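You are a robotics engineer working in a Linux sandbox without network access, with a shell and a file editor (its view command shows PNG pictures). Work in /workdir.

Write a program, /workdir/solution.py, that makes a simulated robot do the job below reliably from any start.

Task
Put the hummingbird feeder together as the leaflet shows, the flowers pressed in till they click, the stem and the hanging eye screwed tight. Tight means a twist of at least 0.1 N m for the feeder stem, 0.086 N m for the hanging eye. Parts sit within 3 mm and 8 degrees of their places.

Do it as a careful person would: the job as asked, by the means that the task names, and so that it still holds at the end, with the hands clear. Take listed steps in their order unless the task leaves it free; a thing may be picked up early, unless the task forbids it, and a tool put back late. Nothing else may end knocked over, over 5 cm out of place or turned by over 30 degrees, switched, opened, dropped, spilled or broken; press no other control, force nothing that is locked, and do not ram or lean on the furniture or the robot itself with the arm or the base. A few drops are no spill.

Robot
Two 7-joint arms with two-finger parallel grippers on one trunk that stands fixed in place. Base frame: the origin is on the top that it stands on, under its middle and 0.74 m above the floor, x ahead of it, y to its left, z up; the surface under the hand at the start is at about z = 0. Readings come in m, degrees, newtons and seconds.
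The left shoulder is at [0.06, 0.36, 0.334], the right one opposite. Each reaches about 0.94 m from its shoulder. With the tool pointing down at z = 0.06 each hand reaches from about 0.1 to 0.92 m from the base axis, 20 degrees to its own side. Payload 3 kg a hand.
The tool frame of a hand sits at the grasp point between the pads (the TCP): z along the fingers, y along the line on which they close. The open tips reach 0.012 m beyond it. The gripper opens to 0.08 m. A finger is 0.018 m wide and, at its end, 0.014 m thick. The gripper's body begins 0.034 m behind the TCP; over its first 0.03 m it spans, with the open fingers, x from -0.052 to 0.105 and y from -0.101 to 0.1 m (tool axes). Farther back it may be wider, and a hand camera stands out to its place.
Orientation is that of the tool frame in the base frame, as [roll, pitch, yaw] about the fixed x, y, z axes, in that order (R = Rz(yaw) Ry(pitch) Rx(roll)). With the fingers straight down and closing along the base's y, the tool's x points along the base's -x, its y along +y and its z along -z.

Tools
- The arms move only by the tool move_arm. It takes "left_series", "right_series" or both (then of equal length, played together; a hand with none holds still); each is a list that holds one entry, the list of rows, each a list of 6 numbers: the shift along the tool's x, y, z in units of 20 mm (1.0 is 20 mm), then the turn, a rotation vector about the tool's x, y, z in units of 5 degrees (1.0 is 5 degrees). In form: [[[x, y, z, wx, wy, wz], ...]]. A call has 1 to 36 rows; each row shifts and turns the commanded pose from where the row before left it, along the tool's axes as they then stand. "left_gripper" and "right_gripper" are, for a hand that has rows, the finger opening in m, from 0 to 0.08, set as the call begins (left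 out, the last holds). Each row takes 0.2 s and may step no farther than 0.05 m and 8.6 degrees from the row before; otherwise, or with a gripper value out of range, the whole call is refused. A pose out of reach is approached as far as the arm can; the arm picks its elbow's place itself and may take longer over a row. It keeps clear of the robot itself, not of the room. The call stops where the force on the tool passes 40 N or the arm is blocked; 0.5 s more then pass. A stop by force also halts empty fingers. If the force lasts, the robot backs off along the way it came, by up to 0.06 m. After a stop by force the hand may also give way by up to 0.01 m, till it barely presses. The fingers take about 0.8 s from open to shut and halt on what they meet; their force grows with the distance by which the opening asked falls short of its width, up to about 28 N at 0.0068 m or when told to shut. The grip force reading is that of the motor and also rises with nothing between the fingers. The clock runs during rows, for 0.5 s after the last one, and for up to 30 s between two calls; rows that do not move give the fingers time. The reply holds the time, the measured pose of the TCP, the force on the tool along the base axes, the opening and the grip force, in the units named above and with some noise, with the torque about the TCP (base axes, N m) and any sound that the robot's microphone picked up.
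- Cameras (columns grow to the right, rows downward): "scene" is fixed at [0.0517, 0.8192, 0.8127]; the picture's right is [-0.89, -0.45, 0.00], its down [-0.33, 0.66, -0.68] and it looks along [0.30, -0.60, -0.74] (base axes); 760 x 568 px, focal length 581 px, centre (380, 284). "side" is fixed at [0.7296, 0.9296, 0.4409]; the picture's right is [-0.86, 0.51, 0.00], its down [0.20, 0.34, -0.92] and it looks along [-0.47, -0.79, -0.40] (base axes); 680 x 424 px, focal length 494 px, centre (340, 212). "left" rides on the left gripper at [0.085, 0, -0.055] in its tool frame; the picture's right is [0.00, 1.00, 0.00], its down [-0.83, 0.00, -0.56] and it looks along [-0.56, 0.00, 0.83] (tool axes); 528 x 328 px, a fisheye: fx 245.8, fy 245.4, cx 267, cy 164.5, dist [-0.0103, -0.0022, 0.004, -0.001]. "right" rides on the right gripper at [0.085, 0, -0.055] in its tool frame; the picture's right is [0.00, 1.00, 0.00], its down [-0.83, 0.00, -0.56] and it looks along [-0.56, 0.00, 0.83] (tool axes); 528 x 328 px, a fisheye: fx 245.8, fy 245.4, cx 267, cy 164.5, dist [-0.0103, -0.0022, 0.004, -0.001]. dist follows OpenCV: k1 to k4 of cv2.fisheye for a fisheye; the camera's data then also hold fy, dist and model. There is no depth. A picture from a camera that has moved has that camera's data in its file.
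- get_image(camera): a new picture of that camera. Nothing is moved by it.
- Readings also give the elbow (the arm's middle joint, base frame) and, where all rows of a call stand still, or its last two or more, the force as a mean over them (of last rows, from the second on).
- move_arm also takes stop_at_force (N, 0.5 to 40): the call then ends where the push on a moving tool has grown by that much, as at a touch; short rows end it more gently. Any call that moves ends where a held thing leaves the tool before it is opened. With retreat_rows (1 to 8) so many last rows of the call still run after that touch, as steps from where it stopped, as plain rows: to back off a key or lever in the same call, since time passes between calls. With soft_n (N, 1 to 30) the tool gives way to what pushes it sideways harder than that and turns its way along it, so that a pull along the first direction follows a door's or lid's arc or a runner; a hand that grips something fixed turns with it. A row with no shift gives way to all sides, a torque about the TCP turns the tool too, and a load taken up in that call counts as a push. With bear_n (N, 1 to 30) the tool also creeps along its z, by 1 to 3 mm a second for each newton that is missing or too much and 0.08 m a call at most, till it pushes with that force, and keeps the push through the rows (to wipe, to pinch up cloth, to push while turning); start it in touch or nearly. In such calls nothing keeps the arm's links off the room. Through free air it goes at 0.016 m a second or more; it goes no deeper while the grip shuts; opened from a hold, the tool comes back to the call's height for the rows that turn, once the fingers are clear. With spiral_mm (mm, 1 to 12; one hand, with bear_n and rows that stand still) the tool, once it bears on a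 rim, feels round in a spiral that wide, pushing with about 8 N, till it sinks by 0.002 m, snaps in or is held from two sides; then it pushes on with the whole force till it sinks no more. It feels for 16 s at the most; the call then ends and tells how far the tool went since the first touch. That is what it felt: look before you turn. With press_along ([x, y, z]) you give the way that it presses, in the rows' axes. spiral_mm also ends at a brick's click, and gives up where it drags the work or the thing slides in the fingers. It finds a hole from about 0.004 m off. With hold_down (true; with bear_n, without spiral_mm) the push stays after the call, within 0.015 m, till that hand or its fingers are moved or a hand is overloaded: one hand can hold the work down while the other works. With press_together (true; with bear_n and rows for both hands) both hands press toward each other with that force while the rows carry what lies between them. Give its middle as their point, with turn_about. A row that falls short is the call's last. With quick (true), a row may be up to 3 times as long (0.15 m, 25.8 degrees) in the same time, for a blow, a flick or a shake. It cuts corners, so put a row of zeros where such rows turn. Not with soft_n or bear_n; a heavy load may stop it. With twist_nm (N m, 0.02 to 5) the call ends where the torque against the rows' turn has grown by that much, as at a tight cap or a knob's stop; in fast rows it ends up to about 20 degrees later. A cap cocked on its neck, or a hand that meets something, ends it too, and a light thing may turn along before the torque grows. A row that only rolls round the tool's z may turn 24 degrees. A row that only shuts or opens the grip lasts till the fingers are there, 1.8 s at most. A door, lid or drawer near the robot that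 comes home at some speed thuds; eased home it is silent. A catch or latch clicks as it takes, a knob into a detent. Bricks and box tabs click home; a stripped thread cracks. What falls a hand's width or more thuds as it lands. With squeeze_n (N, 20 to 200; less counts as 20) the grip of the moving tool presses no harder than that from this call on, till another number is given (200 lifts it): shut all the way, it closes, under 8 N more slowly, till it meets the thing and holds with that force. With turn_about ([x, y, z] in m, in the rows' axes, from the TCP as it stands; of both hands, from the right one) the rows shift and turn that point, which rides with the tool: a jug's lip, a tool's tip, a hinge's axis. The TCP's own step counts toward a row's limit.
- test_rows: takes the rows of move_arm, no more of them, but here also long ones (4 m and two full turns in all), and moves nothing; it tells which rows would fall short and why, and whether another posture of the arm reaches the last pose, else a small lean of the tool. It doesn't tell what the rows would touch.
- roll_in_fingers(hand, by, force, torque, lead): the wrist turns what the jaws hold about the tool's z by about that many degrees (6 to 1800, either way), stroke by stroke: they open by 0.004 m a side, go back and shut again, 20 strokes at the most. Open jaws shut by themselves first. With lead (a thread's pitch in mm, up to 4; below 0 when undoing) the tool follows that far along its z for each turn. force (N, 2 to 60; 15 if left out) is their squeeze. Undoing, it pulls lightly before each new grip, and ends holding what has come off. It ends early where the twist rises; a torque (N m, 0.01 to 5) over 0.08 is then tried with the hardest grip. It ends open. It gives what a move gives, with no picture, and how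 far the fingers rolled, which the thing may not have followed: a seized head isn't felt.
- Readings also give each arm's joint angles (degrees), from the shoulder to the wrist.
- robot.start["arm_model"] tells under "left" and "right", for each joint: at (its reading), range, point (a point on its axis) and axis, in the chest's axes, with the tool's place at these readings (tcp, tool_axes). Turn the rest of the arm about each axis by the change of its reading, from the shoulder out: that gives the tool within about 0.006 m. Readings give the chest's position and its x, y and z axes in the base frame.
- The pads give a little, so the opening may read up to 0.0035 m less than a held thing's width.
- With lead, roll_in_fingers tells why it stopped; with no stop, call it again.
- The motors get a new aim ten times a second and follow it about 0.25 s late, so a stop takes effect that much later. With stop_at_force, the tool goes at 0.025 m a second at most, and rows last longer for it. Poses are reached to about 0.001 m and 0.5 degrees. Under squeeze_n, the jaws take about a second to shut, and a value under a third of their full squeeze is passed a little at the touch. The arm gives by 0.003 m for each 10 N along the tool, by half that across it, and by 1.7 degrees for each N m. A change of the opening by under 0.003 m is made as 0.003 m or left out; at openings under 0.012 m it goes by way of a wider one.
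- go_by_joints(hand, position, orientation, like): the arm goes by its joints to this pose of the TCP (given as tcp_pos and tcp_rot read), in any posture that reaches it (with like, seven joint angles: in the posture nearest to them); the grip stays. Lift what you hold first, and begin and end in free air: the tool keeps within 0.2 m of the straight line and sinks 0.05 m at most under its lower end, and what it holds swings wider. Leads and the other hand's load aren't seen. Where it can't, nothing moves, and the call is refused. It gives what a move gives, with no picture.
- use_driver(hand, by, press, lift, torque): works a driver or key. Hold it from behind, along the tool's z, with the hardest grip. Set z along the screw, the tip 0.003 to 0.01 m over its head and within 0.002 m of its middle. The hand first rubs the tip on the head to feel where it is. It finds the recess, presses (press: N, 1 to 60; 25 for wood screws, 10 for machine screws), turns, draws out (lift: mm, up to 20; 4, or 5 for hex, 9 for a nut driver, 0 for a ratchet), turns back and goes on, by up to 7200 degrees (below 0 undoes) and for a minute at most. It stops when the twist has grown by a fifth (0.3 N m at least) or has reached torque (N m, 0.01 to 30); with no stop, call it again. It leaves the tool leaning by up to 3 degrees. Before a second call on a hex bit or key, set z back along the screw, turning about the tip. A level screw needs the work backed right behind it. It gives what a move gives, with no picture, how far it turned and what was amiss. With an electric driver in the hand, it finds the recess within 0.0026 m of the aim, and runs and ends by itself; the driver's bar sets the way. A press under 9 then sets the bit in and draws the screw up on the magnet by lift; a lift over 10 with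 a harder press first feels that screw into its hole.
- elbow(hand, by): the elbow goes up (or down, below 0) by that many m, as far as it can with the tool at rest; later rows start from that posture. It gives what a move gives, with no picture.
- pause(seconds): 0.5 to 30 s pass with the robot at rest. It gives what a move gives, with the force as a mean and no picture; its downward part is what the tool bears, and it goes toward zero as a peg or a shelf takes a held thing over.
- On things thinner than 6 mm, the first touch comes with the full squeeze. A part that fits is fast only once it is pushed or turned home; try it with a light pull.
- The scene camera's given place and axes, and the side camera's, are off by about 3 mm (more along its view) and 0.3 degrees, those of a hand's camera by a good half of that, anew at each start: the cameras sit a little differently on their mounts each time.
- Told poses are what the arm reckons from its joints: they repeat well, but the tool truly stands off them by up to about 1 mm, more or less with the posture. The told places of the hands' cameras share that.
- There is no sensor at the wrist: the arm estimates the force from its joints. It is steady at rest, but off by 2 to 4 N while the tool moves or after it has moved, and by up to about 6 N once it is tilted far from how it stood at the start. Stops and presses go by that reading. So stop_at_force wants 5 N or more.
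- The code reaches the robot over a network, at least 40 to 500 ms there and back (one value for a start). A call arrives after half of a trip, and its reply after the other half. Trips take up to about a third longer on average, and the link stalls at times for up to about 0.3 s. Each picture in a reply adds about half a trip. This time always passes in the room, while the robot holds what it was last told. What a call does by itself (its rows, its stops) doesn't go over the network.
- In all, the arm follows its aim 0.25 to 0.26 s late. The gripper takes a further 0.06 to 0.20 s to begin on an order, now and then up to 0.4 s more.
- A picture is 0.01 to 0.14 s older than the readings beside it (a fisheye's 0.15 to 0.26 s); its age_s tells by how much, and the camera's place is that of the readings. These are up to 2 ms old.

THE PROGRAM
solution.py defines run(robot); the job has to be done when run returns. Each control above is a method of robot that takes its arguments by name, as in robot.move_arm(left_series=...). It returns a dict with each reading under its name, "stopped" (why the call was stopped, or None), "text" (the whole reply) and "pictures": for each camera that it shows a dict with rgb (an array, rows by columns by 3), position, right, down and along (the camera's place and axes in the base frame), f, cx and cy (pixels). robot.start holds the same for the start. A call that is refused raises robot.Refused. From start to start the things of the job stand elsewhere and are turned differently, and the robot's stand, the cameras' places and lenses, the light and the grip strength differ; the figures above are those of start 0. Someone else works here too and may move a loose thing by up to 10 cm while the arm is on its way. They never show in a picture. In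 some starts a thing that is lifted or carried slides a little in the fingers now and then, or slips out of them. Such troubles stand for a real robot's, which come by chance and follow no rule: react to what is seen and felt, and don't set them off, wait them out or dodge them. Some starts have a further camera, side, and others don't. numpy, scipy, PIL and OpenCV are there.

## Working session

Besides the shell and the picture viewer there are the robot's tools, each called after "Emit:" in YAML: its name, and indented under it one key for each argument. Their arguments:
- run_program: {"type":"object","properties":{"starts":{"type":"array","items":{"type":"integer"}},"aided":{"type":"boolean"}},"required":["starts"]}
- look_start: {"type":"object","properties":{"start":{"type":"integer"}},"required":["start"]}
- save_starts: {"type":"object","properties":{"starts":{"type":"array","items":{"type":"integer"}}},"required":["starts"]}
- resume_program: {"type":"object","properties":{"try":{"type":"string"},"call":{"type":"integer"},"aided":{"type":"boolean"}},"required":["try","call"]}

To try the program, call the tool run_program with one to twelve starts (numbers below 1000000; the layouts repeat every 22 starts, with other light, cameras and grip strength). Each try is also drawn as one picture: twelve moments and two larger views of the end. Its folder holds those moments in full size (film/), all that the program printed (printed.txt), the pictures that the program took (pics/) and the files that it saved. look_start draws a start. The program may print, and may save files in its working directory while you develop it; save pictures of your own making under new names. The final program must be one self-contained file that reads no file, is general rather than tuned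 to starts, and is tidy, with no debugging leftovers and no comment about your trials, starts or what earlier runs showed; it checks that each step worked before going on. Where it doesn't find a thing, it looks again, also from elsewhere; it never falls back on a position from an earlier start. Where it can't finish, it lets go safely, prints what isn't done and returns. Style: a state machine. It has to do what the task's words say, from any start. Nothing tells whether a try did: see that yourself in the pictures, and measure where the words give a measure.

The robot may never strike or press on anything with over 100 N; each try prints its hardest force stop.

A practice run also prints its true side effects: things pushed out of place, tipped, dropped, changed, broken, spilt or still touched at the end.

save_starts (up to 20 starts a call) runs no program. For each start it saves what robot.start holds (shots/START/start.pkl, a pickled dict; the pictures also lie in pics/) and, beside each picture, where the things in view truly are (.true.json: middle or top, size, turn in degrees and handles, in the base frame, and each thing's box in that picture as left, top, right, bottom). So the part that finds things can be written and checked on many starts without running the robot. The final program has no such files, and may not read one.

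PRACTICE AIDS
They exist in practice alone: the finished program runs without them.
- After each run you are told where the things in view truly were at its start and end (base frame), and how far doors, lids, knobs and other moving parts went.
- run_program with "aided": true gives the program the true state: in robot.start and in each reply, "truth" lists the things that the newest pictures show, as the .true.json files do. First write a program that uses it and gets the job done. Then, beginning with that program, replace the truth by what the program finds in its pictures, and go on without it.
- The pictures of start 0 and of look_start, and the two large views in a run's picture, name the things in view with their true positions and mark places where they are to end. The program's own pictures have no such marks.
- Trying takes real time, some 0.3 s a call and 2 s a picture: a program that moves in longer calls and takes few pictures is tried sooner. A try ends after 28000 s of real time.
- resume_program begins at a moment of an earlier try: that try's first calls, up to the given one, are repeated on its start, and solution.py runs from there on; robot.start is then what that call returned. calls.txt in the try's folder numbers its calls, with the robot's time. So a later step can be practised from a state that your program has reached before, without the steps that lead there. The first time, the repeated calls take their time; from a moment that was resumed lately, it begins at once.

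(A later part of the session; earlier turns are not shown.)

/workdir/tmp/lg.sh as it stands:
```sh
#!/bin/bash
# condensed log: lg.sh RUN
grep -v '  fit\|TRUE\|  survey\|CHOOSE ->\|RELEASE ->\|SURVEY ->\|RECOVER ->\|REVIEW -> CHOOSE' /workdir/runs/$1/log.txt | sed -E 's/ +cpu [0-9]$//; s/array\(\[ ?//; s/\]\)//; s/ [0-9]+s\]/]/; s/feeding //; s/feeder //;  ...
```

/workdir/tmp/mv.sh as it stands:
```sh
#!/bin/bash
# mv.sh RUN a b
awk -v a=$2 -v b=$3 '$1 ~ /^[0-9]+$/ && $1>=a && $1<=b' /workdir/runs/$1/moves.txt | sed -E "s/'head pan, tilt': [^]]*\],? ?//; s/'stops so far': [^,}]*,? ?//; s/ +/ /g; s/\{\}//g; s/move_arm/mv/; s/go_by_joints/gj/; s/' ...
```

```bash
cd /workdir; grep -n "passed its limit" runs/040_start340/moves.txt | cut -c1-400; tmp/mv.sh 040_start340 470 480 260; tmp/mv.sh 040_start330 584 596 260
```

```text
215:213 move_arm right {'squeeze_n': 200, 'right_gripper': 0.0} [ 193.1 -474.1   29.6] F [ 2.6 -3.5  5.6] M [ 0.34 -0.17  0.02] gap 16.0 36.8 stopped in row 1 (right hand): the force on the tool passed its limit  {'stops so far': '1, the hardest at 86 N', 'stopped in row 1 (right hand)': 'the force on the tool passed its limit at 86 N (the readings are from after the stop); the commanded pose is n
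511:478 move_arm left {'left_gripper': 0.0213} [263.5 -65.2  63.3] F [-2.3 -1.5  0.6] M [ 0.17 -0.15  0.06] gap 15.2 0.2 stopped in row 1 (left hand): the force on the tool passed its limit a {'stops so far': '2, the hardest at 86 N', 'stopped in row 1 (left hand)': 'the force on the tool passed its limit at 40 N (the readings are from after the stop); the commanded pose is now the measured one'}
471 mv left  [263.3 -65.4 81. ] F [-0.7 0.5 -0.1] M [ 0.08 -0.03 0.13] gap 12.3 37.2 {the hardest at 86 N}
472 pause {seconds: 0.5} {the hardest at 86 N}
475 mv left  [263.4 -65.5 76. ] F [-2. 0.1 0.8] M [ 0.1 -0.19 0.19] gap 12.3 37.8 {the hardest at 86 N}
476 mv left {stop_at_force: 10} [263.6 -65.3 63.4] F [-1.2 -1.3 -0.4] M [0.24 0. 0.09] gap 12.3 37.0 stopped in row 5 (left hand): the force on the tool changed by as much {heard: snap, the hardest at 86 N, stopped in row 5 (left hand): "the force on the tool 
477 mv left  [263.5 -65.3 63.5] F [-2. -1.1 0.1] M [ 0.25 -0.05 -0.03] gap 12.3 37.0 {the hardest at 86 N}
478 mv left {left_gripper: 0.0213} [263.5 -65.2 63.3] F [-2.3 -1.5 0.6] M [ 0.17 -0.15 0.06] gap 15.2 0.2 stopped in row 1 (left hand): the force on the tool passed its limit a {the hardest at 86 N, stopped in row 1 (left hand): the force on the tool passed it
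479 mv left  [270.7 -78. 106.3] F [-0.3 0.7 -1.3] M [ 0.1 -0.04 0.02] gap 15.2 0.1 {the hardest at 86 N}
480 mv left {left_gripper: 0.08} [270.4 -78.1 125.6] F [-1. 0. -1.6] M [ 0. -0.13 0.01] gap 79.5 0.0 {the hardest at 86 N}
584 mv right  [440.3 168.8 196.3] F [-0.1 0. -1.7] M [ 0.11 0.33 -0.02] gap 6.1 42.8 
585 pause {seconds: 0.5} 
587 gj right  [ 460.3 -167.5 186.3] F [ 0.6 1.2 -1.4] M [0.07 0.19 0.09] gap 6.1 43.0 
588 gj right  [ 276.3 -356.6 176.4] F [ 1.8 0.9 -2.1] M [-0.03 0.33 0.18] gap 6.1 42.7 
589 pause {seconds: 0.5} 
591 mv right {stop_at_force: 12} [ 245.8 -370.4 179.5] F [2.7 2.2 0.4] M [-0.07 0.21 0.09] gap 5.9 42.8 stopped in row 2 (right hand): the force on the tool changed by as muc {stopped in row 2 (right hand): "the force on the tool changed by as much as was aske
592 mv right  [ 244.7 -370.1 249.7] F [ 1.2 -0.4 -2.7] M [0.23 0.37 0.04] gap 5.9 42.7 
593 pause {seconds: 0.5} 
595 gj right  [ 559.6 -310.6 198.3] F [-0.6 0.5 -1. ] M [-0.01 0.16 0.02] gap 5.9 42.9 
596 mv right  [ 558.8 -310.8 142.4] F [ 1.4 1.2 -1.1] M [0.05 0.28 0.1 ] gap 5.9 43.6 
```

```bash
cd /workdir; tmp/mv.sh 040_start340 200 222 300; grep -n "^213 " runs/040_start340/moves.txt | cut -c1-900; echo; sed -n '/^213/,/^215/p' runs/040_start340/texts.txt | cut -c1-1500 | head -40
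```

```text
200 gj right  [ 422.5 -303.4 217.8] F [ 1.2 -2.2 -0.1] M [ 0.27 -0.02 0. ] gap 79.8 0.0 
201 gj right  [ 294.4 -547.5 288.2] F [ 0.8 -0.6 0.1] M [ 0.19 0.08 -0.01] gap 79.8 0.0 
202 gj right  [ 294.6 -547.4 108.4] F [ 1.1 -2.2 -1.2] M [ 0.27 0. -0.04] gap 79.8 0.0 
203 pause {seconds: 0.5} 
205 gj right  [ 324.3 -463.1 108.3] F [ 1.8 -2.2 -0.6] M [ 0.36 0.15 -0.08] gap 79.8 0.1 
206 pause {seconds: 0.5} 
208 gj right  [ 187.5 -489. 90.5] F [-0.1 -0.2 -1.5] M [ 0.19 -0.01 0.19] gap 79.8 0.1 
209 pause {seconds: 0.5} 
211 mv right {right_gripper: 0.052} [ 191.4 -480.4 51. ] F [-1.7 -1.2 -0.3] M [ 0.19 -0.14 0.04] gap 51.7 0.2 
212 mv right {stop_at_force: 10} [ 193.1 -473.6 22.1] F [ 0.2 -1.1 -1.7] M [0.23 0.08 0.09] gap 51.7 0.0 
213 mv right {squeeze_n: 200, right_gripper: 0.0} [ 193.1 -474.1 29.6] F [ 2.6 -3.5 5.6] M [ 0.34 -0.17 0.02] gap 16.0 36.8 stopped in row 1 (right hand): the force on the tool passed its limit {the hardest at 86 N, stopped in row 1 (right hand): the force on the tool passed its limit at 86 N (the r
214 mv right  [ 192.9 -473. 91.5] F [ 0. -1.2 -1.2] M [ 0.19 -0.01 0.09] gap 12.3 36.8 {the hardest at 86 N}
215 mv right  [ 192.6 -472.9 120.6] F [-0.4 -0.8 -2. ] M [ 0.17 -0.14 0.13] gap 12.3 36.8 {the hardest at 86 N}
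216 gj right  [ 363. -291.4 133.8] F [-0.2 -0.5 -1.3] M [0.2 0.03 0.04] gap 12.3 37.4 {the hardest at 86 N}
217 gj right  [294.7 -41.1 168.5] F [ 1. -1.3 -1.5] M [ 0.23 0.11 -0.06] gap 12.3 37.0 {the hardest at 86 N}
218 gj right  [ 251.3 -213.3 107.5] F [ 2.5 -1.4 0.1] M [0.14 0.04 0.06] gap 12.3 37.4 {the hardest at 86 N}
219 gj left  [479.4 340.1 163.6] F [-1.9 2. 0.5] M [-0.04 -0.23 -0.02] gap 79.8 0.1 {the hardest at 86 N}
220 gj left  [368.3 3.6 127. ] F [0.6 0.5 1. ] M [ 0.05 0.07 -0.1 ] gap 79.8 0.0 {the hardest at 86 N}
221 mv right  [ 251.7 -213.1 107.4] F [ 2.4 -1.5 0.4] M [0.18 0.08 0.03] gap 12.3 37.8 {the hardest at 86 N}
222 pause {seconds: 0.5} {the hardest at 86 N}
215:213 move_arm right {'squeeze_n': 200, 'right_gripper': 0.0} [ 193.1 -474.1   29.6] F [ 2.6 -3.5  5.6] M [ 0.34 -0.17  0.02] gap 16.0 36.8 stopped in row 1 (right hand): the force on the tool passed its limit  {'stops so far': '1, the hardest at 86 N', 'stopped in row 1 (right hand)': 'the force on the tool passed its limit at 86 N (the readings are from after the stop); the commanded pose is now the measured one'}

213 t: 335.4
left_tcp_pos: [0.3473, 0.5792, 0.3705]
left_tcp_rot: [-179.9, -29.2, 179.8]
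left_ft_force: [-1.5, -3.1, -0.6]
left_mean force: [-1.42, -2.08, -0.4]
left_wrist_torque: [0.39, -0.19, -0.04]
left_finger_gap: 0.0798
left_gripper_force: 0.1
left_joint angles: [-36.3, -18.2, 6.3, 130.6, -12.4, 93.0, -28.7]
left_elbow: [0.048, 0.34, 0.66]
right_tcp_pos: [0.1931, -0.4741, 0.0296]
right_tcp_rot: [-165.9, 0.4, -15.3]
right_ft_force: [2.6, -3.5, 5.6]
right_mean force: [-0.37, -1.38, 3.06]
right_wrist_torque: [0.34, -0.17, 0.02]
right_finger_gap: 0.016
right_gripper_force: 36.8
right_joint angles: [-69.7, 21.9, 0.0, 160.8, -138.9, -12.0, -95.7]
right_elbow: [0.1281, -0.542, 0.596]
right joints allow a turn about the tool's z of: [90.0, -20.0]
chest position: [-0.0, 0.0, 0.3339]
chest axes: [[1.0, 0.0, 0.0001], [0.0, 1.0, -0.0001], [-0.0001, 0.0001, 1.0]]
stops so far: 1, the hardest at 86 N
stopped in row 1 (right hand): the force on the tool passed its limit at 86 N (the readings are from after the stop); the commanded pose is now the measured one
214 t: 336.7
left_tcp_pos: [0.3473, 0.5793, 0.3705]
left_tcp_rot: [-179.9, -29.1, 179.8]
left_ft_force: [-1.5, -1.7, -1.6]
left_wrist_torque: [0.31, -0.08, 0.05]
left_finger_gap: 0.0798
left_gripper_force: 0.0
left_joint angles: [-36.3, -18.2, 6.3, 130.6, -12.4, 92.9, -28.7]
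left_elbow: [0.048, 0.34, 0.66]
right_tcp_pos: [0.1929, -0.473, 0.0915]
right_tcp_rot: [-165.6, 0.8, -15.5]
right_ft_force: [0.0, -1.2, -1.2]
right_wrist_torque: [0.19, -0.01, 0.09]
right_finger_gap: 0.0123
right_gripper_force: 36.8
right_joint angles: [-50.0, 8.7, -13.8, 161.5, -151.9, -24.0, -75.3]
```

```bash
cd /workdir; cat src/p_job.py | sed -n 1,330p
```

```text
# --------------------------------------------------------------------------------------------
# The job
# --------------------------------------------------------------------------------------------

OVERLOOKS = {"left": [(0.3, 0.58, 0), (0.42, 0.36, 0), (0.42, 0.0, 0), (0.28, 0.12, 0)],
             "right": [(0.3, -0.58, 0), (0.42, -0.36, 0), (0.28, -0.12, 0)]}
BESIDE_ROBOT = {"left": [(0.04, 0.74, 90), (0.17, 0.7, 60), (0.28, 0.14, -50)],
                "right": [(0.04, -0.74, -90), (0.17, -0.7, -60), (0.28, -0.14, 50)]}
ROUND_FEEDER = np.array([(0.1, -0.1, 0), (0.1, 0.1, 0), (0.0, 0.0, 0)])
OTHER_PLACES = [(0, 0, 0), (0.06, 0.05, 0), (-0.02, -0.05, 0), (0.12, -0.03, 0)]
FAR_VIEWS = [(0.22, 50, 1.5), (0.28, 45, 2.0), (0.26, 60, 2.2), (0.36, 42, 3.0)]
TOP_VIEWS = [(0.2, 5, 0), (0.24, 5, 0.3), (0.22, 20, 0.4), (0.22, 35, 0.8), (0.3, 25, 1.4),
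             *FAR_VIEWS]
SIDE_VIEWS = [(0.15, 34, 0), (0.17, 20, 0.3), (0.17, 50, 0.3), (0.22, 34, 0.6), (0.26, 20, 1.0),
              *FAR_VIEWS]
LOW_VIEWS = [(0.19, 68, 0), (0.22, 68, 0.2), (0.26, 70, 0.5), (0.22, 55, 0.6), (0.26, 55, 0.9),
             (0.31, 65, 1.2), (0.3, 76, 1.4), (0.36, 72, 1.8), (0.43, 74, 2.6)]
SLIDES = [(0, 8, 0), (0, -4, 0), *product((-3, 0, 3), (0, 3), (-12, 0, 12))]
ON_TABLE = (3, 3, 1, 0.2, 0.2, 2)
ROUND_HOLE = sorted((np.array([i + j % 2 / 2, 0.87 * j, 0]) * 1.3 * MM
                     for i, j in product(range(-4, 5), range(-2, 3))),
                    key=lambda offset: np.hypot(offset[0], 1.8 * offset[1]))[:31]
FIRM_PUSH, LIGHT_PUSH, PULL = 4.5 * MM, 0.8 * MM, 8 * MM
GENTLE_STEP = 3.5 * MM
FLOWER_PUSHES = np.array([4, 9, 11, 14, 17]) * MM
PATIENCE = 80


class State(Enum):
    SURVEY = auto()
    CHOOSE = auto()
    SLIDE_BASIN = auto()
    INSPECT = auto()
    FETCH = auto()
    MAKE_ROOM = auto()
    RAKE = auto()
    PUT_DOWN = auto()
    HAND_OVER = auto()
    ALIGN = auto()
    INSERT = auto()
    START_THREAD = auto()
    RELEASE = auto()
    CHECK = auto()
    SCREW = auto()
    TIGHTEN = auto()
    CHECK_SCREW = auto()
    REVIEW = auto()
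    RECOVER = auto()
    FINISH = auto()
    DONE = auto()


class Job:
    """The state machine. Each state is a method that returns the next state."""

    def __init__(self, robot):
        self.rig = Rig(robot)
        self.arms, self.world = self.rig.arms, self.rig.world
        self.state = State.SURVEY
        self.thing = self.hand = self.seating = None
        self.watching = False
        self.views, self.poor_views, self.troubles = [], [], []
        self.surveys = self.slides = self.clearings = self.effort = 0
        self.facing = self.setback = None
        self.steps_at_review = STEPS

    def run(self):
        while self.state is not State.DONE:
            self.effort += 1
            if self.effort == PATIENCE:
                self.state = State.FINISH
            try:
                self.state = getattr(self, self.state.name.lower())()
            except (Setback, ValueError, IndexError) as setback:
                again = isinstance(setback, NoWay) and str(setback) != self.setback
                self.setback = str(setback)
                if self.effort >= PATIENCE:
                    self.state = State.DONE
                elif not again:
                    self.state = State.RECOVER

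    @property
    def step(self):
        return self.world.steps_left()[0]

    @property
    def load(self):
        return self.rig.load[self.hand]

    def survey(self):
        """Looks over the table, and beside the robot too if the next part is missing. With a part
        in one hand, the other one only looks for the feeder."""
        world = self.world
        if not self.surveys:
            for hand in HANDS:
                T = self.arms.tool(hand)
                self.arms.line(hand, moved(T, UP * (0.4 - T[2, 3])))
        self.surveys += 1
        if any(self.rig.load.values()):
            world.locate_feeder(world.chart(self.look_over_feeder(OTHER[self.hand])))
            return State.CHOOSE
        views = self.look_over(OVERLOOKS)
        world.survey(views)
        if self.facing is None:
            self.facing = heading(world.basin[:, 0])
        if world.steps_left() and not self.unfinished() and not self.options():
            world.survey(views + self.look_over(BESIDE_ROBOT))
        return State.CHOOSE

    def look_over(self, places):
        """Pictures from high above these places, each time a little off in another way."""
        rig, views = self.rig, []
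        offset = np.array(OTHER_PLACES[(self.surveys - 1) % len(OTHER_PLACES)])
        for hand in places:
            rig.park(OTHER[hand])
            for place in places[hand]:
                reach = rig.reach(rig.space(hand), overlook(*(place + offset)))
                if reach and rig.try_travel(hand, reach):
                    views.append(rig.look(hand))
        if len(views) < 2:
            raise Setback("the arms find no place to look from")
        return views

    def look_over_feeder(self, hand):
        return self.look_over({hand: (*self.world.basin[:2, 3], 0) + ROUND_FEEDER})

    def options(self):
        return [thing for thing in self.world.loose if self.step.part in thing.kinds]

    def unfinished(self):
        """The part that stands on its thread and is not yet tight, if there is one."""
        return next((thing for thing in self.world.seated if not thing.fast), None)

    def choose(self):
        """Goes on with the part in hand, or picks the loose thing that is likeliest to serve."""
        world = self.world
        if any(self.rig.load.values()):
            fit_to_seat = self.load.thing.part is self.step.part and self.load.setbacks < 3
            return State.ALIGN if fit_to_seat else State.PUT_DOWN
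        if world.steps_left() != self.steps_at_review:
            return State.REVIEW
        if not world.steps_left():
            return State.FINISH
        world.stuck, self.thing = None, self.unfinished()
        if self.thing:
            return State.SCREW if self.thing.to_turn > 0 else State.TIGHTEN
        if cramping(world.basin[:2, 3]) > 0.025 and self.slides < 3 and not world.count(COVERS):
            return State.SLIDE_BASIN
        if not self.options():
            raise Setback(f"no {self.step.part.name} is to be seen")
        self.thing = min(self.options(), key=lambda thing: (
            self.troubles_with(thing) + np.linalg.norm(thing.centre - world.basin[:3, 3])))
        return State.INSPECT

    def slide_basin(self):
        """Slides the basin away from the robot, so that the hands get to all its sockets."""
        rig, arms, world = self.rig, self.arms, self.world
        self.slides += 1
        plan = plan_slide(rig)
        if plan is None:
            return State.CHOOSE
        hand = self.hand = plan.hand
        rig.park(OTHER[hand])
        rig.travel(hand, plan.reach)
        fit = best_fit(BASIN, [world.basin], [rig.look(hand)], world.known([BASIN]))
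        if fit.support < 0.4:
            raise Setback("the basin cannot be made out")
        self.close_on(BASINS, fit.T @ plan.grip.T, plan.opening)
        arms.line(hand, moved(arms.aim[hand], plan.way), stop_at_force=15)
        self.let_go(plan.opening)
        return State.SURVEY

    def troubles_with(self, thing):
        return sum(np.linalg.norm(thing.centre - place) < 0.03 for place in self.troubles)

    def look_at(self, thing, choices, unlike=()):
        """A picture of the thing by the handier camera, from elsewhere than those other views."""
        rig, centre, screens = self.rig, thing.centre, self.world.known([thing])
        reaches = {hand: rig.viewpoint(rig.own_space(hand), centre, choices, screens,
                                       lambda eye: likeness(eye, centre, unlike)) for hand in HANDS}
        hand = min(HANDS, key=lambda hand: reaches[hand].cost + 0.7 * rig.is_parked(hand)
                   if reaches[hand] else np.inf)
        rig.park(OTHER[hand])
        rig.travel(hand, reaches[hand])
        return rig.look(hand)

    def inspect(self):
        """Finds out from two sides how the thing and its neighbours lie."""
        world, thing = self.world, self.thing
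        farther = 0.0 if thing.small else 0.06
        self.views = []
        for choices in (TOP_VIEWS, SIDE_VIEWS):
            self.views.append(self.look_at(thing, [(d + farther, *more) for d, *more in choices],
                                           self.views + self.poor_views[-4:]))
            if len(self.views) == 1:
                world.restock(self.views, thing.centre)
                if thing not in world.loose:
                    return State.CHOOSE
        near = [other for other in world.loose if other is not thing and other.small
                and np.linalg.norm((other.centre - thing.centre)[:2]) < 0.1 + farther]
        found = world.identify(thing, self.views)
        if sum(world.identify(other, self.views) for other in near) and not found:
            found = world.identify(thing, self.views)
        self.poor_views = [] if found and len(thing.kinds) == 1 else self.poor_views + self.views
        if not found:
            raise Setback(f"the {thing.part.name} cannot be made out")
        if world.stuck or (thing.part is self.step.part and not self.accept()):
            return State.FETCH
        self.troubles.append(thing.centre)
        return State.CHOOSE

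    def fetch(self):
        """Takes the thing, after a last look from just above it."""
        rig, arms, world, thing = self.rig, self.arms, self.world, self.thing
        plan = plan_fetch(rig, self.step, thing)
        if plan is None:
            return State.MAKE_ROOM
        hand = self.hand = plan.hand
        rig.park(OTHER[hand])
        rig.travel(hand, plan.reach)
        views, blockers = [rig.look(hand)] + self.views, world.known([thing])
        fit = refine([Fit(thing.part.shape, thing.T, (3, 3, 0.7, 2, 2, 4))], views, blockers, slack=1)
        T = fit.T @ plan.grip.T
        rig.failed_grips.append((hand, T))
        if fit.supports[0] < 0.6 and appraise(fit, thing.part, views[:1], blockers).purities[0] < 0.3:
            self.troubles.append(thing.centre)
            return State.INSPECT
        self.close_on(thing.part, T, plan.opening)
        world.loose.remove(thing)
        rig.load[hand] = Load(thing, inv(arms.tool(hand)) @ fit.T, arms.opening(hand))
        arms.line(hand, lifted(T, plan.rise))
        rig.check_hold(hand)
        rig.failed_grips.pop()
        as_planned = (-3 * MM < arms.opening(hand) - plan.grip.width < 2 * MM
                      and self.find_load([rig.look(hand)]).supports.max() > 0.4)
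        return {plan_seat: State.ALIGN, plan_meeting: State.HAND_OVER, plan_sweep: State.RAKE,
                plan_laying: State.PUT_DOWN}[plan.onward if as_planned else plan_laying]

    def close_on(self, part, T, opening):
        """Brings the fingers round the part, to this tool pose, and shuts them."""
        arms, hand = self.arms, self.hand
        arms.line(hand, T @ shift(z=-0.03), opening=opening)
        arms.line(hand, T, stop_at_force=10)
        if gap_between(arms.tool(hand), T)[0] > 4 * MM:
            raise Setback(f"the fingers met something at the {part.name}")
        arms.shut(hand)
        if arms.opening(hand) < 1.5 * MM:
            raise Setback(f"the fingers missed the {part.name}")

    def make_room(self):
        """No hand can take the thing. Its fellows go first, which may clear the way; after that
        its neighbours are laid elsewhere, and the stem is fetched to rake it out."""
        world, thing = self.world, self.thing
        gaps = {other: shape_gap(as_balls([thing.centre], 0), [other.body()])
                for other in world.loose if other is not thing}
        helpful = [other for other in sorted(gaps, key=gaps.get)
                   if gaps[other] < 0.03 or other.part is STEMS]
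        if world.stuck or not helpful:
            raise Setback(f"there is no room to take the {thing.part.name}")
        self.troubles.append(thing.centre)
        if self.troubles_with(thing) < 2:
            return State.CHOOSE
        world.stuck, self.thing = thing, helpful[self.clearings % len(helpful)]
        self.clearings += 1
        return State.INSPECT

    def rake(self):
        """Pushes the stuck thing into the open with the nut of the stem."""
        rig, arms, hand, stuck = self.rig, self.arms, self.hand, self.world.stuck
        plan = plan_sweep(rig, self.step, hand, self.load)
        if plan:
            planned = self.load.T
            rig.park(OTHER[hand])
            rig.travel(hand, plan.reach)
            self.find_load([rig.look(hand)])
            slid = plan.poses[0][:3, :3] @ (self.load.T - planned)[:3, 3]
            for T in plan.poses:
                if not arms.line(hand, moved(T, -slid), stop_at_force=12):
                    break
            arms.line(hand, lifted(arms.aim[hand]))
            stuck.T, stuck.posed = pose(plan.goal), False
            rig.check_hold(hand)
            self.find_load([rig.look(hand)])
        return State.PUT_DOWN

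    def find_load(self, views):
        """Corrects the pose of the part in the hand, which may have slid or turned there; gives
        its pose in the first view."""
        tool, load, blockers = self.arms.tool(self.hand), self.load, self.world.known()

        def slid(x=0, z=0, degrees=0):
            T = shift(x * MM, 0, z * MM) @ turn(1, degrees) @ load.T
            return refine([load.expect(tool, T, SLID)], views, blockers, slack=1.5)

        fit, other = refine([load.fit(tool)], views, blockers, slack=1.5), slid()
        if max(fit.supports.min(), other.supports.min()) < 0.6:
            other = max([other] + [slid(*guess) for guess in SLIDES], key=Fit.merit)
        if other.merit() > 1.3 * fit.merit() and other.supports.max() > 0.4:
            fit, load.taken = other, inv(tool) @ other.T
        if fit.supports.max() > 0.4:
            load.T = inv(tool) @ fit.T
        return fit

    def put_down(self):
        """Lays the part down in the open, from where it can be taken in a better way."""
        rig, arms, hand, load = self.rig, self.arms, self.hand, self.load
        plan = plan_laying(rig, self.step, hand, load)
        if plan is None:
            raise Setback(f"there is no room to lay the {load.thing.part.name} down")
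        rig.park(OTHER[hand])
        rig.travel(hand, plan.reach)
        arms.line(hand, moved(plan.T, UP * 0.015))
        arms.line(hand, plan.T, stop_at_force=8)
        arms.grip(hand, plan.opening)
        rig.load[hand] = self.world.stuck = None
        thing = self.thing = load.thing
        thing.T = arms.tool(hand) @ load.T
        if thing.small:
            thing.T, thing.posed = pose(thing.centre), False
        self.world.loose.append(thing)
        rig.layings.append(thing.centre[:2])
        arms.line(hand, arms.aim[hand] @ shift(z=-WITHDRAW))
        arms.line(hand, moved(arms.aim[hand], UP * 0.03), opening=WIDE_OPEN)
        return State.INSPECT

    def hand_over(self):
        """Passes the part to the other hand, which takes it by its upper end."""
        rig, arms, giver, load = self.rig, self.arms, self.hand, self.load
```

```bash
cd /workdir; tmp/lg.sh 040_start340 220 | sed -n 1,60p; sed -n 330,690p src/p_job.py
```

```text
[30] I(perch, 0.53, -0.19, 0.01, tilt 36) [39] FETCH -> PUT_DOWN right [45] PUT_DOWN -> INSPECT [51] I(perch, 0.35, 0.09, 0.01, tilt 35) [63] Fleft [78] A [79] In [85] ok
[95] I(perch, 0.2 , -0.46, 0.01, tilt 36) [95] FETCH -> MAKE_ROOM left [95] MAKE_ROOM -> CHOOSE [101] I(perch, 0.25, -0.56, 0.01, tilt 35) [111] FETCH -> PUT_DOWN right [119] PUT_DOWN -> INSPECT [125] I(perch, 0.35, 0.09, 0.01, tilt 35) [136] Fleft [149] A [150] In [156] ok
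[166] I(perch, 0.2 , -0.64, 0.01, tilt 35) [176] Fright [190] A [191] In [197] ok
[207] I(perch, 0.19, -0.46, 0.01, tilt 36) [214] FETCH -> PUT_DOWN right [214] REFUSED go_by_joints was refused: it found no way there; nothing moved right [ -50. 8.7 -13.8 161.5 -151.9 -24. -75.3] [ 16. -25. -40. 159. -78. 2. -2.] [214] REFUSED go_by_joints was refused: it found no way there; nothing moved right [ -50. 8.7 -13.8 161.5 -151.9 -24. -75.3] [ -36. 2. -18. 148. -112. 6. -51.] [214] REFUSED go_by_joints was refused: it found no way there; nothing moved right [ -50. 8.7 -13.8 161.5 -151.9 -24. -75.3] [ -15. -3. 0. 134. -117. -11. -59.] [214] REFUSED go_by_joints was refused: it found no way there; nothing moved right [ -50. 8.7 -13.8 161.5 -151.9 -24. -75.3] [ -18. -1. -16. 138. -109. -4. -60.] [214] PUT_DOWN SETBACK the right arm has no way for its next move  [214] REFUSED go_by_joints was refused: it found no way there; nothing moved right [ -50. 8.7 -13.8 161.5 -151.9 -24. -75.3] [-12. -31. -26. 157. -94. 0. 22.] [214] REFUSED go_by_joints was refused: it found no way there; nothing moved right [ -50. 8.7 -13.8 161.5 -151.9 -24. -75.3] [ -43. 3. -9. 145. -112. 12. -44.] [214] REFUSED go_by_joints was refused: it found no way there; nothing moved right [ -50. 8.7 -13.8 161.5 -151.9 -24. -75.3] [ -41. -6. 1. 138. -135. 12. -35.] [214] REFUSED go_by_joints was refused: it found no way there; nothing moved right [ -50. 8.7 -13.8 161.5 -151.9 -24. -75.3] [-52. -22. -10. 145. -84. 18. 3.] [214] PUT_DOWN SETBACK the right arm has no way for its next move  [215] REFUSED go_by_joints was refused: it found no way there; nothing moved right [ -45.9 2.8 -15. 161. -159. -29.2 -64.8] [ 2. -20. -10. 154. -85. 35. -110.] [215] REFUSED go_by_joints was refused: it found no way there; nothing moved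 right [ -45.9 2.8 -15. 161. -159. -29.2 -64.8] [ -38. -9. -20. 159. -119. 2. -87.] [224] ALIGN SETBACK the perch and its place cannot be made out  [254] A [337] INSERT SETBACK the perch does not go into its place  [345] REFUSED go_by_joints was refused: it found no way there; nothing moved right [ 39.9 13.3 6.5 147.2 -11.3 72.4 -201.3] [102. -11. -33. 126. -33. 57. 27.] [353] PUT_DOWN -> INSPECT [359] I(perch, 0.32, 0.12, 0.01, tilt 36) [368] Fright [381] A [382] In [388] ok
[405] I(cover, 0.16, 0.11, 0.01, tilt 0) [414] Fright [426] A [427] In [433] ok
[452] I(flower, 0.26, -0.27, 0.01, tilt 0) [462] Fleft [475] A [477] In [483] ok
[492] I(flower, 0.43, -0.1 , 0.01, tilt 0) [501] Fleft [512] A [514] In [520] ok
[527] INSPECT -> CHOOSE (hanging eye, 0.47, 0. , 0.01, tilt 92) [534] I(flower, 0.2 , -0.37, 0.01, tilt 0) [534] FETCH -> MAKE_ROOM left [534] MAKE_ROOM -> CHOOSE [540] I(flower, 0.52, -0.11, 0.01, tilt 0) [550] Fleft [562] A [564] In [570] ok
[577] I(flower, 0.19, -0.37, 0.01, tilt 0) [577] FETCH -> MAKE_ROOM left [577] MAKE_ROOM -> INSPECT [586] I(stem, 0.45, -0.37, 0.05, tilt 0) [595] FETCH -> RAKE right [605] RAKE -> PUT_DOWN [613] PUT_DOWN -> INSPECT [621] INSPECT -> CHOOSE (stem, 0.23, 0.18, 0.04, tilt 0) [625] INSPECT -> CHOOSE (flower, 0.19, -0.5 , 0.01, tilt 0) [631] I(flower, 0.21, -0.41, 0.01, tilt 0) [642] Fleft [654] A [656] In [662] ok
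[680] I(stem, 0.23, 0.18, 0.04, tilt 0) [690] Fright [705] A [706] INSERT -> START_THREAD [715] START_THREAD -> RELEASE [786] SCREW -> TIGHTEN [813] TIGHTEN -> CHECK_SCREW [819] CHECK_SCREW -> CHOOSE [836] I(rain guard, 0.54, 0.15, 0.04, tilt 0) [845] Fright [859] A [860] In [866] ok
[885] I(bead, 0.41, 0.24, 0.01, tilt 0) [894] Fright [905] A [906] In [912] ok
[929] I(ant moat, 0.25, 0.38, 0.01, tilt 0) [939] Fright [950] A [951] In [957] ok
[973] I(hanging eye, 0.47, 0. , 0.01, tilt 91) [982] FETCH -> HAND_OVER right [999] HAND_OVER -> ALIGN [1013] A [1014] INSERT -> START_THREAD [1023] START_THREAD -> RELEASE [1115] SCREW -> TIGHTEN [1141] TIGHTEN -> CHECK_SCREW [1146] CHECK_SCREW -> CHOOSE [1158] FINISH -> DONE 
        rig, arms, giver, load = self.rig, self.arms, self.hand, self.load
        plan = plan_meeting(rig, self.step, giver, load)
        if plan is None:
            return State.PUT_DOWN
        taker = plan.hand
        rig.park(taker)
        rig.travel(giver, plan.giving)
        rig.travel(taker, plan.reach)
        for back in (0.03, 0.0):
            fit = self.find_load([rig.look(taker), rig.look(giver)])
            if fit.supports.max() < 0.4:
                raise Setback(f"the {load.thing.part.name} cannot be made out in the hand")
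            T = fit.T @ plan.grip.T
            if not arms.line(taker, T @ shift(z=-back), opening=plan.opening, stop_at_force=8):
                raise Setback(f"the fingers met something at the {load.thing.part.name}")
        arms.shut(taker)
        if not -4 * MM < arms.opening(taker) - plan.grip.width < 3 * MM:
            raise Setback(f"the fingers missed the {load.thing.part.name}")
        arms.grip(giver, load.width + 9 * MM)
        rig.load[giver] = None
        rig.load[taker] = Load(load.thing, inv(arms.tool(taker)) @ fit.T, arms.opening(taker))
        self.hand = taker
        arms.line(giver, arms.aim[giver] @ shift(z=-STANDOFF))
        arms.grip(giver, WIDE_OPEN)
        rig.check_hold(taker)
        self.find_load([rig.look(taker), rig.look(giver)])
        return State.RAKE if self.world.stuck else State.ALIGN

    def seat_pose(self, height):
        """The tool pose that holds the part so far above its seat."""
        seat = self.world.base(self.step) @ self.seating.place
        if self.step.spins is ANY_SPIN:
            seat = seat @ turn(2, heading((inv(seat) @ self.arms.tool(self.hand) @ self.load.T)[:, 0]))
        return moved(seat @ inv(self.load.T), UP * height)

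    def align(self):
        """Brings the part over its place; both cameras tell how it stands to that place."""
        rig, arms, world, step, hand = self.rig, self.arms, self.world, self.step, self.hand
        self.seating = plan_seat(rig, step, hand, self.load)
        if self.seating is None:
            return State.HAND_OVER
        rig.park(OTHER[hand])
        rig.travel(hand, self.seating.reach)
        entry = moved(world.base(step) @ self.seating.place, UP * (step.depth + 3 * MM))[:3, 3]
        if step.thread:
            arms.wind(hand, entry, min(20 - arms.wrist_room(hand, -1), -1))
        self.watch(entry)
        for height in (HOVER, 0.008):
            arms.line(hand, self.seat_pose(step.depth + height))
            rig.check_hold(hand)
            self.measure()
        arms.line(hand, self.seat_pose(step.depth + 3 * MM))
        return State.INSERT

    def watch(self, entry):
        """Puts the other hand's camera where it sees the point from the side."""
        rig, hand = self.rig, self.hand
        space = rig.space(OTHER[hand])
        way = [self.seat_pose(z) for z in np.linspace(self.seating.slide, self.step.depth + HOVER, 4)]
        holder = [body for T in way for body in hand_shapes(T, self.seating.opening)]
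        space.other_hand += holder + [(PALM, way[0] @ shift(z=-WITHDRAW))]
        if self.step.thread:
            space.other_hand += [(PALM, wound(way[0], entry, a)) for a in range(30, 360, 30)]
        low = self.seat_pose(self.step.depth)
        own = unit((apply(low, CAMERA_MOUNT[:3, 3]) - entry) * (1, 1, 0))
        self.watching = False
        for _ in range(3):
            reach = rig.viewpoint(
                space, entry, LOW_VIEWS, self.world.known() + hand_shapes(low, self.load.width),
                lambda eye: (1.5 * (own @ unit((eye - entry) * (1, 1, 0))) ** 2
                             + likeness(eye, entry, self.poor_views[-2:])))
            if reach is None or reach.cost > 7 or self.watching:
                break
            self.watching = rig.try_travel(OTHER[hand], reach)

    def both_views(self):
        hands = (self.hand, OTHER[self.hand]) if self.watching else (self.hand,)
        return [self.rig.look(hand) for hand in hands]

    def fit_with_base(self, fit, views):
        """Refines the fit of the part together with one of its base, which it gives."""
        shape = self.step.base
        under = Fit(shape, self.world.base(self.step), ON_TABLE)
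        refine([fit, under], views, [body for body in self.world.known([self.thing])
                                     if body[0] is not shape], slack=1.5)
        return under

    def measure(self):
        """Corrects the pose of the part in the hand and that of the feeder by new pictures."""
        views = self.both_views()
        self.find_load(views)
        tool = self.arms.tool(self.hand)
        held = self.load.fit(tool)
        under = self.fit_with_base(held, views)
        if held.supports.max() < 0.2 or (under.supports.max() < 0.28 and self.step.base is BASIN):
            self.poor_views += views[1:]
            raise Setback(f"the {self.step.part.name} and its place cannot be made out")
        if held.supports.max() > 0.4:
            self.load.T = inv(tool) @ held.T
        if under.supports.max() > 0.4 or self.step.base is BASIN:
            self.world.move_feeder(under.T @ inv(under.guess), held.T[:3, 3])
        else:
            self.world.follow_feeder(views)

    def height(self):
        """How far above its seat the part in the hand is."""
        return self.arms.tool(self.hand)[2, 3] - self.seat_pose(0)[2, 3]

    def insert(self):
        """Lowers the part into its place. If it meets the rim, it feels for the hole round it,
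        farthest along the pads, where the part may have slid. A thread is tried in any case."""
        arms, step, hand = self.arms, self.step, self.hand
        arms.clicks, clear = 0, step.depth + 3 * MM
        offsets = apply(turn(2, heading(arms.aim[hand][:, 1]) - 90), ROUND_HOLE + ROUND_HOLE[:1])
        for number, offset in enumerate(offsets):
            if number:
                clear = max(clear, self.height() + 3 * MM)
                arms.play(hand, [moved(arms.aim[hand], UP * 3 * MM),
                                 moved(self.seat_pose(clear), offset)])
                if number % 6 == 0:
                    self.measure()
                    arms.line(hand, moved(self.seat_pose(clear), offset))
            bottom = moved(self.seat_pose(self.seating.slide or -4 * MM), offset)
            arms.line(hand, bottom, GENTLE_STEP, stop_at_force=10)
            self.rig.check_hold(hand)
            entered = self.press_home() if step.part is FLOWERS else self.height() < step.entered
            if entered or (step.thread and number == len(ROUND_HOLE)):
                self.load.T = moved(self.load.T, -offset @ arms.aim[hand][:3, :3])
                return State.START_THREAD if step.thread else State.RELEASE
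        raise Setback(f"the {step.part.name} does not go into its place")

    def press_home(self):
        """Presses the flower down till it clicks; tells whether it did. Once its peg is in the
        port, it is pressed harder and harder, and taken anew in case it is wedged."""
        arms, hand = self.arms, self.hand
        for number, push in enumerate(FLOWER_PUSHES):
            if arms.clicks or (number and self.height() > self.step.entered):
                break
            if number > 1:
                arms.press(hand, 0)
                arms.grip(hand, self.load.width + 4 * MM)
                arms.shut(hand)
            arms.press(hand, push)
        arms.press(hand, 0)
        return arms.clicks > 0

    def stroke(self, axis, degrees, push, **options):
        """Turns the part in the fingers clockwise; the push keeps the feeder from turning along.
        Tells by how many degrees the hand went."""
        arms, hand = self.arms, self.hand
        arms.line(hand, moved(arms.aim[hand], -UP * push))
        turned = arms.wind(hand, axis, degrees, PITCH, **options)
        arms.relax(hand)
        return turned

    def start_thread(self):
        """Gives the part its first stroke. If the thread has caught, the feeder comes along when
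        the part is pulled up a little."""
        arms, world, step, hand = self.arms, self.world, self.step, self.hand
        turned = self.stroke((arms.aim[hand] @ self.load.T)[:3, 3], arms.wrist_room(hand, 1),
                             FIRM_PUSH)
        low, base = arms.aim[hand], world.base(step)
        arms.line(hand, moved(low, UP * PULL))
        views, blockers = self.both_views(), [b for b in world.known() if b[0] is not step.base]
        fit = max((refine([Fit(step.base, moved(base, UP * z), (1.5, 1.5, 3, 1, 1, 2))], views,
                          blockers, slack=1.5) for z in (0, PULL)), key=Fit.merit)
        if fit.supports.max() > 0.4 and fit.T[2, 3] - base[2, 3] < 0.35 * PULL:
            raise Setback(f"the thread of the {step.part.name} has not caught")
        arms.line(hand, low)
        self.load.thing.fast, self.load.thing.to_turn = False, step.thread.degrees + 30 - turned
        return State.RELEASE

    def release(self):
        """Lets go and draws the hand back."""
        arms, hand, load = self.arms, self.hand, self.load
        self.thing, load.thing.T = load.thing, self.seat_pose(0) @ load.T
        self.rig.load[hand] = None
        (self.world.loose if self.thing.fast else self.world.seated).append(self.thing)
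        self.let_go(self.seating.opening)
        self.seating = None
        return State.CHECK if self.thing.fast else State.SCREW

    def let_go(self, opening):
        arms, hand = self.arms, self.hand
        arms.grip(hand, opening)
        arms.line(hand, arms.aim[hand] @ shift(z=-WITHDRAW))
        arms.line(hand, moved(arms.aim[hand], UP * 0.02), opening=WIDE_OPEN)

    def check(self):
        """Looks whether the part sits in its place; if that is in doubt, it is inspected."""
        fit = Fit(self.thing.part.shape, self.thing.T, (3, 3, 3, 5, 5, 5))
        under = self.fit_with_base(fit, self.both_views())
        if under.supports.max() > 0.4:
            self.world.move_feeder(under.T @ inv(under.guess), fit.T[:3, 3])
        self.thing.T = fit.T
        return State.CHOOSE if fit.supports.max() > 0.45 and self.accept() else State.INSPECT

    def accept(self):
        """Counts the thing as seated if it is; tells whether."""
        if self.thing.part is not self.step.part or not self.world.seat(self.thing, self.step):
            return False
        self.note_progress()
        return True

    def note_progress(self):
        self.effort = self.clearings = 0
        self.poor_views, self.rig.layings = [], []

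    def come_to_thread(self, candidates):
        """Puts the open fingers round the part that stands on its thread."""
        rig, thing = self.rig, self.thing
        plan = plan_turning(rig, thing, candidates)
        if plan is None:
            raise Setback(f"there is no room to turn the {thing.part.name}")
        hand = self.hand = plan.hand
        rig.park(OTHER[hand])
        rig.travel(hand, plan.reach)
        for back in (0.03, 0.0):
            self.centre_fingers(plan, back)
        return plan

    def centre_fingers(self, plan, back=0.0):
        """Looks where the feeder stands now, and brings the fingers to their grip at the spin that
        the hand has, or that far short of it."""
        arms, hand, thing = self.arms, self.hand, self.thing
        self.world.follow_feeder([self.rig.look(hand)])
        arms.aim[hand] = arms.tool(hand)
        T = moved(thing.T @ plan.grip.T, UP * PITCH * max(thing.to_turn, 0) / 360)
        T = wound(T, thing.T[:3, 3], heading(T[:, 1]) - heading(arms.aim[hand][:, 1]))
        if not arms.line(hand, T @ shift(z=-back), opening=plan.opening, stop_at_force=10):
            raise Setback(f"the fingers met something at the {thing.part.name}")

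    def shut_on_thread(self, plan):
        self.arms.shut(self.hand, SQUEEZE)
        if not -4 * MM < self.arms.opening(self.hand) - plan.grip.width < 3 * MM:
            raise Setback(f"the fingers missed the {self.thing.part.name}")

    def screw(self):
        """Runs the part down its thread, stroke by stroke."""
        arms, thing = self.arms, self.thing
        plan = self.come_to_thread(self.step.thread.running)
        hand = plan.hand
        while thing.to_turn > 0:
            lacking = thing.to_turn + 10 - arms.wrist_room(hand, 1)
            if lacking > 0:
                arms.wind(hand, thing.T[:3, 3], -min(lacking, arms.wrist_room(hand, -1)), step=20)
                self.centre_fingers(plan)
            self.shut_on_thread(plan)
            turned = self.stroke(thing.T[:3, 3], min(thing.to_turn + 1, arms.wrist_room(hand, 1)),
                                 FIRM_PUSH)
            thing.to_turn -= turned
            arms.grip(hand, plan.opening)
            if thing.to_turn > 0 and turned < 20:
                raise Setback(f"the hand has no room to turn the {thing.part.name}")
        self.let_go(plan.opening)
        return State.TIGHTEN

    def tighten(self):
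        """At the end of its thread the part takes the feeder along under a light push. It is then
        turned under a firm push till the pads slip, and the feeder is set back as it faced."""
        arms, world, thing = self.arms, self.world, self.thing
        plan = self.come_to_thread(self.step.thread.firm)
        hand, axis = plan.hand, thing.T[:3, 3]
        self.shut_on_thread(plan)
        arms.line(hand, moved(arms.aim[hand], -UP * LIGHT_PUSH))
        for _ in range(2):
            arms.wind(hand, axis, 24, PITCH, step=4)
            if world.follow_feeder([self.rig.look(hand)]) > 3:
                break
        else:
            thing.to_turn = 120.0
            arms.relax(hand)
            self.let_go(plan.opening)
            return State.SCREW
        self.stroke(thing.T[:3, 3], 22, FIRM_PUSH - LIGHT_PUSH, step=3)
        world.follow_feeder([self.rig.look(hand)])
        strayed, axis = min(wrap(self.facing - heading(world.basin[:, 0])), 60), thing.T[:3, 3]
        if strayed > 8:
            arms.line(hand, moved(arms.aim[hand], UP * PULL / 2))
            world.move_feeder(wound(np.eye(4), axis, arms.wind(hand, axis, -strayed, step=4)), axis)
            arms.line(hand, moved(arms.aim[hand], -UP * PULL / 2))
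        self.let_go(plan.opening)
        return State.CHECK_SCREW

    def check_screw(self):
        """Looks from the side whether the tight part has come down to its seat."""
        world, thing = self.world, self.thing
        world.follow_feeder([self.rig.look(self.hand)])
        view = self.look_at(thing, LOW_VIEWS, self.poor_views[-4:])
        fits = [Fit(thing.part.shape, thing.T @ turn(2, a), (1.5, 1.5, 3, 1, 1, 20))
                for a in range(0, max(thing.part.period, 1), 30)]
        fit, under = max(((fit, self.fit_with_base(fit, [view])) for fit in fits),
                         key=lambda pair: pair[0].merit())
        proud = (inv(under.T @ self.step.places[0]) @ fit.T)[2, 3]
        if fit.support < 0.3 or proud > 2.2 * MM:
            self.poor_views.append(view)
            thing.to_turn = 120.0
            raise Setback(f"the {thing.part.name} is not seen to be down on its seat")
        thing.fast = True
        self.note_progress()
        return State.CHOOSE

    def review(self):
        """After each step, looks whether the perches, which nothing holds down, are still there."""
        self.steps_at_review = self.world.steps_left()
        nearer = "left" if self.world.basin[1, 3] > 0 else "right"
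        lost = self.world.lost_perches(self.look_over_feeder(nearer))
        return State.SURVEY if lost else State.CHOOSE

    def recover(self):
        """Draws both hands back from whatever they are at, to look at everything anew. With a part
        in hand, every other try goes without that."""
        rig, arms = self.rig, self.arms
        if self.thing:
            self.troubles.append(self.thing.centre)
        for hand in sorted(HANDS, key=lambda hand: rig.load[hand] is not None):
            load, T = rig.load[hand], arms.tool(hand)
            if load:
                load.setbacks += 1
                rise = self.step.depth + HOVER - self.height() if self.seating else 0.0
                arms.line(hand, moved(T, UP * max(rise, 0.03 * (T[2, 3] < 0.3))))
            elif not rig.is_parked(hand):
                arms.relax(hand)
                arms.grip(hand, arms.opening(hand) + 8 * MM)
                arms.line(hand, T @ shift(z=-WITHDRAW), stop_at_force=15)
                arms.grip(hand, WIDE_OPEN)
        self.seating = self.world.stuck = None
        at_once = any(load and load.setbacks % 2 for load in rig.load.values())
        return State.CHOOSE if at_once else State.SURVEY

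    def finish(self):
        """Tells what is not done, lays down what is still held, and takes the hands clear."""
        for step in self.world.steps_left():
            print(f"Not done: {len(step.places) - self.world.count(step.part)} x {step.part.name}")
        if self.world.steps_left():
            print(f"The last setback: {self.setback}")
        self.effort = PATIENCE
        if any(self.rig.load.values()):
            with suppress(Setback):
                self.put_down()
        if any(self.rig.load.values()):
            T = self.arms.tool(self.hand)
            self.arms.line(self.hand, moved(T, -UP * T[2, 3]), stop_at_force=8)
            self.rig.load[self.hand] = None
            self.let_go(self.arms.opening(self.hand) + 9 * MM)
        for hand in HANDS:
            with suppress(Setback):
                self.rig.park(hand)
        return State.DONE


def run(robot):
    Job(robot).run()
```

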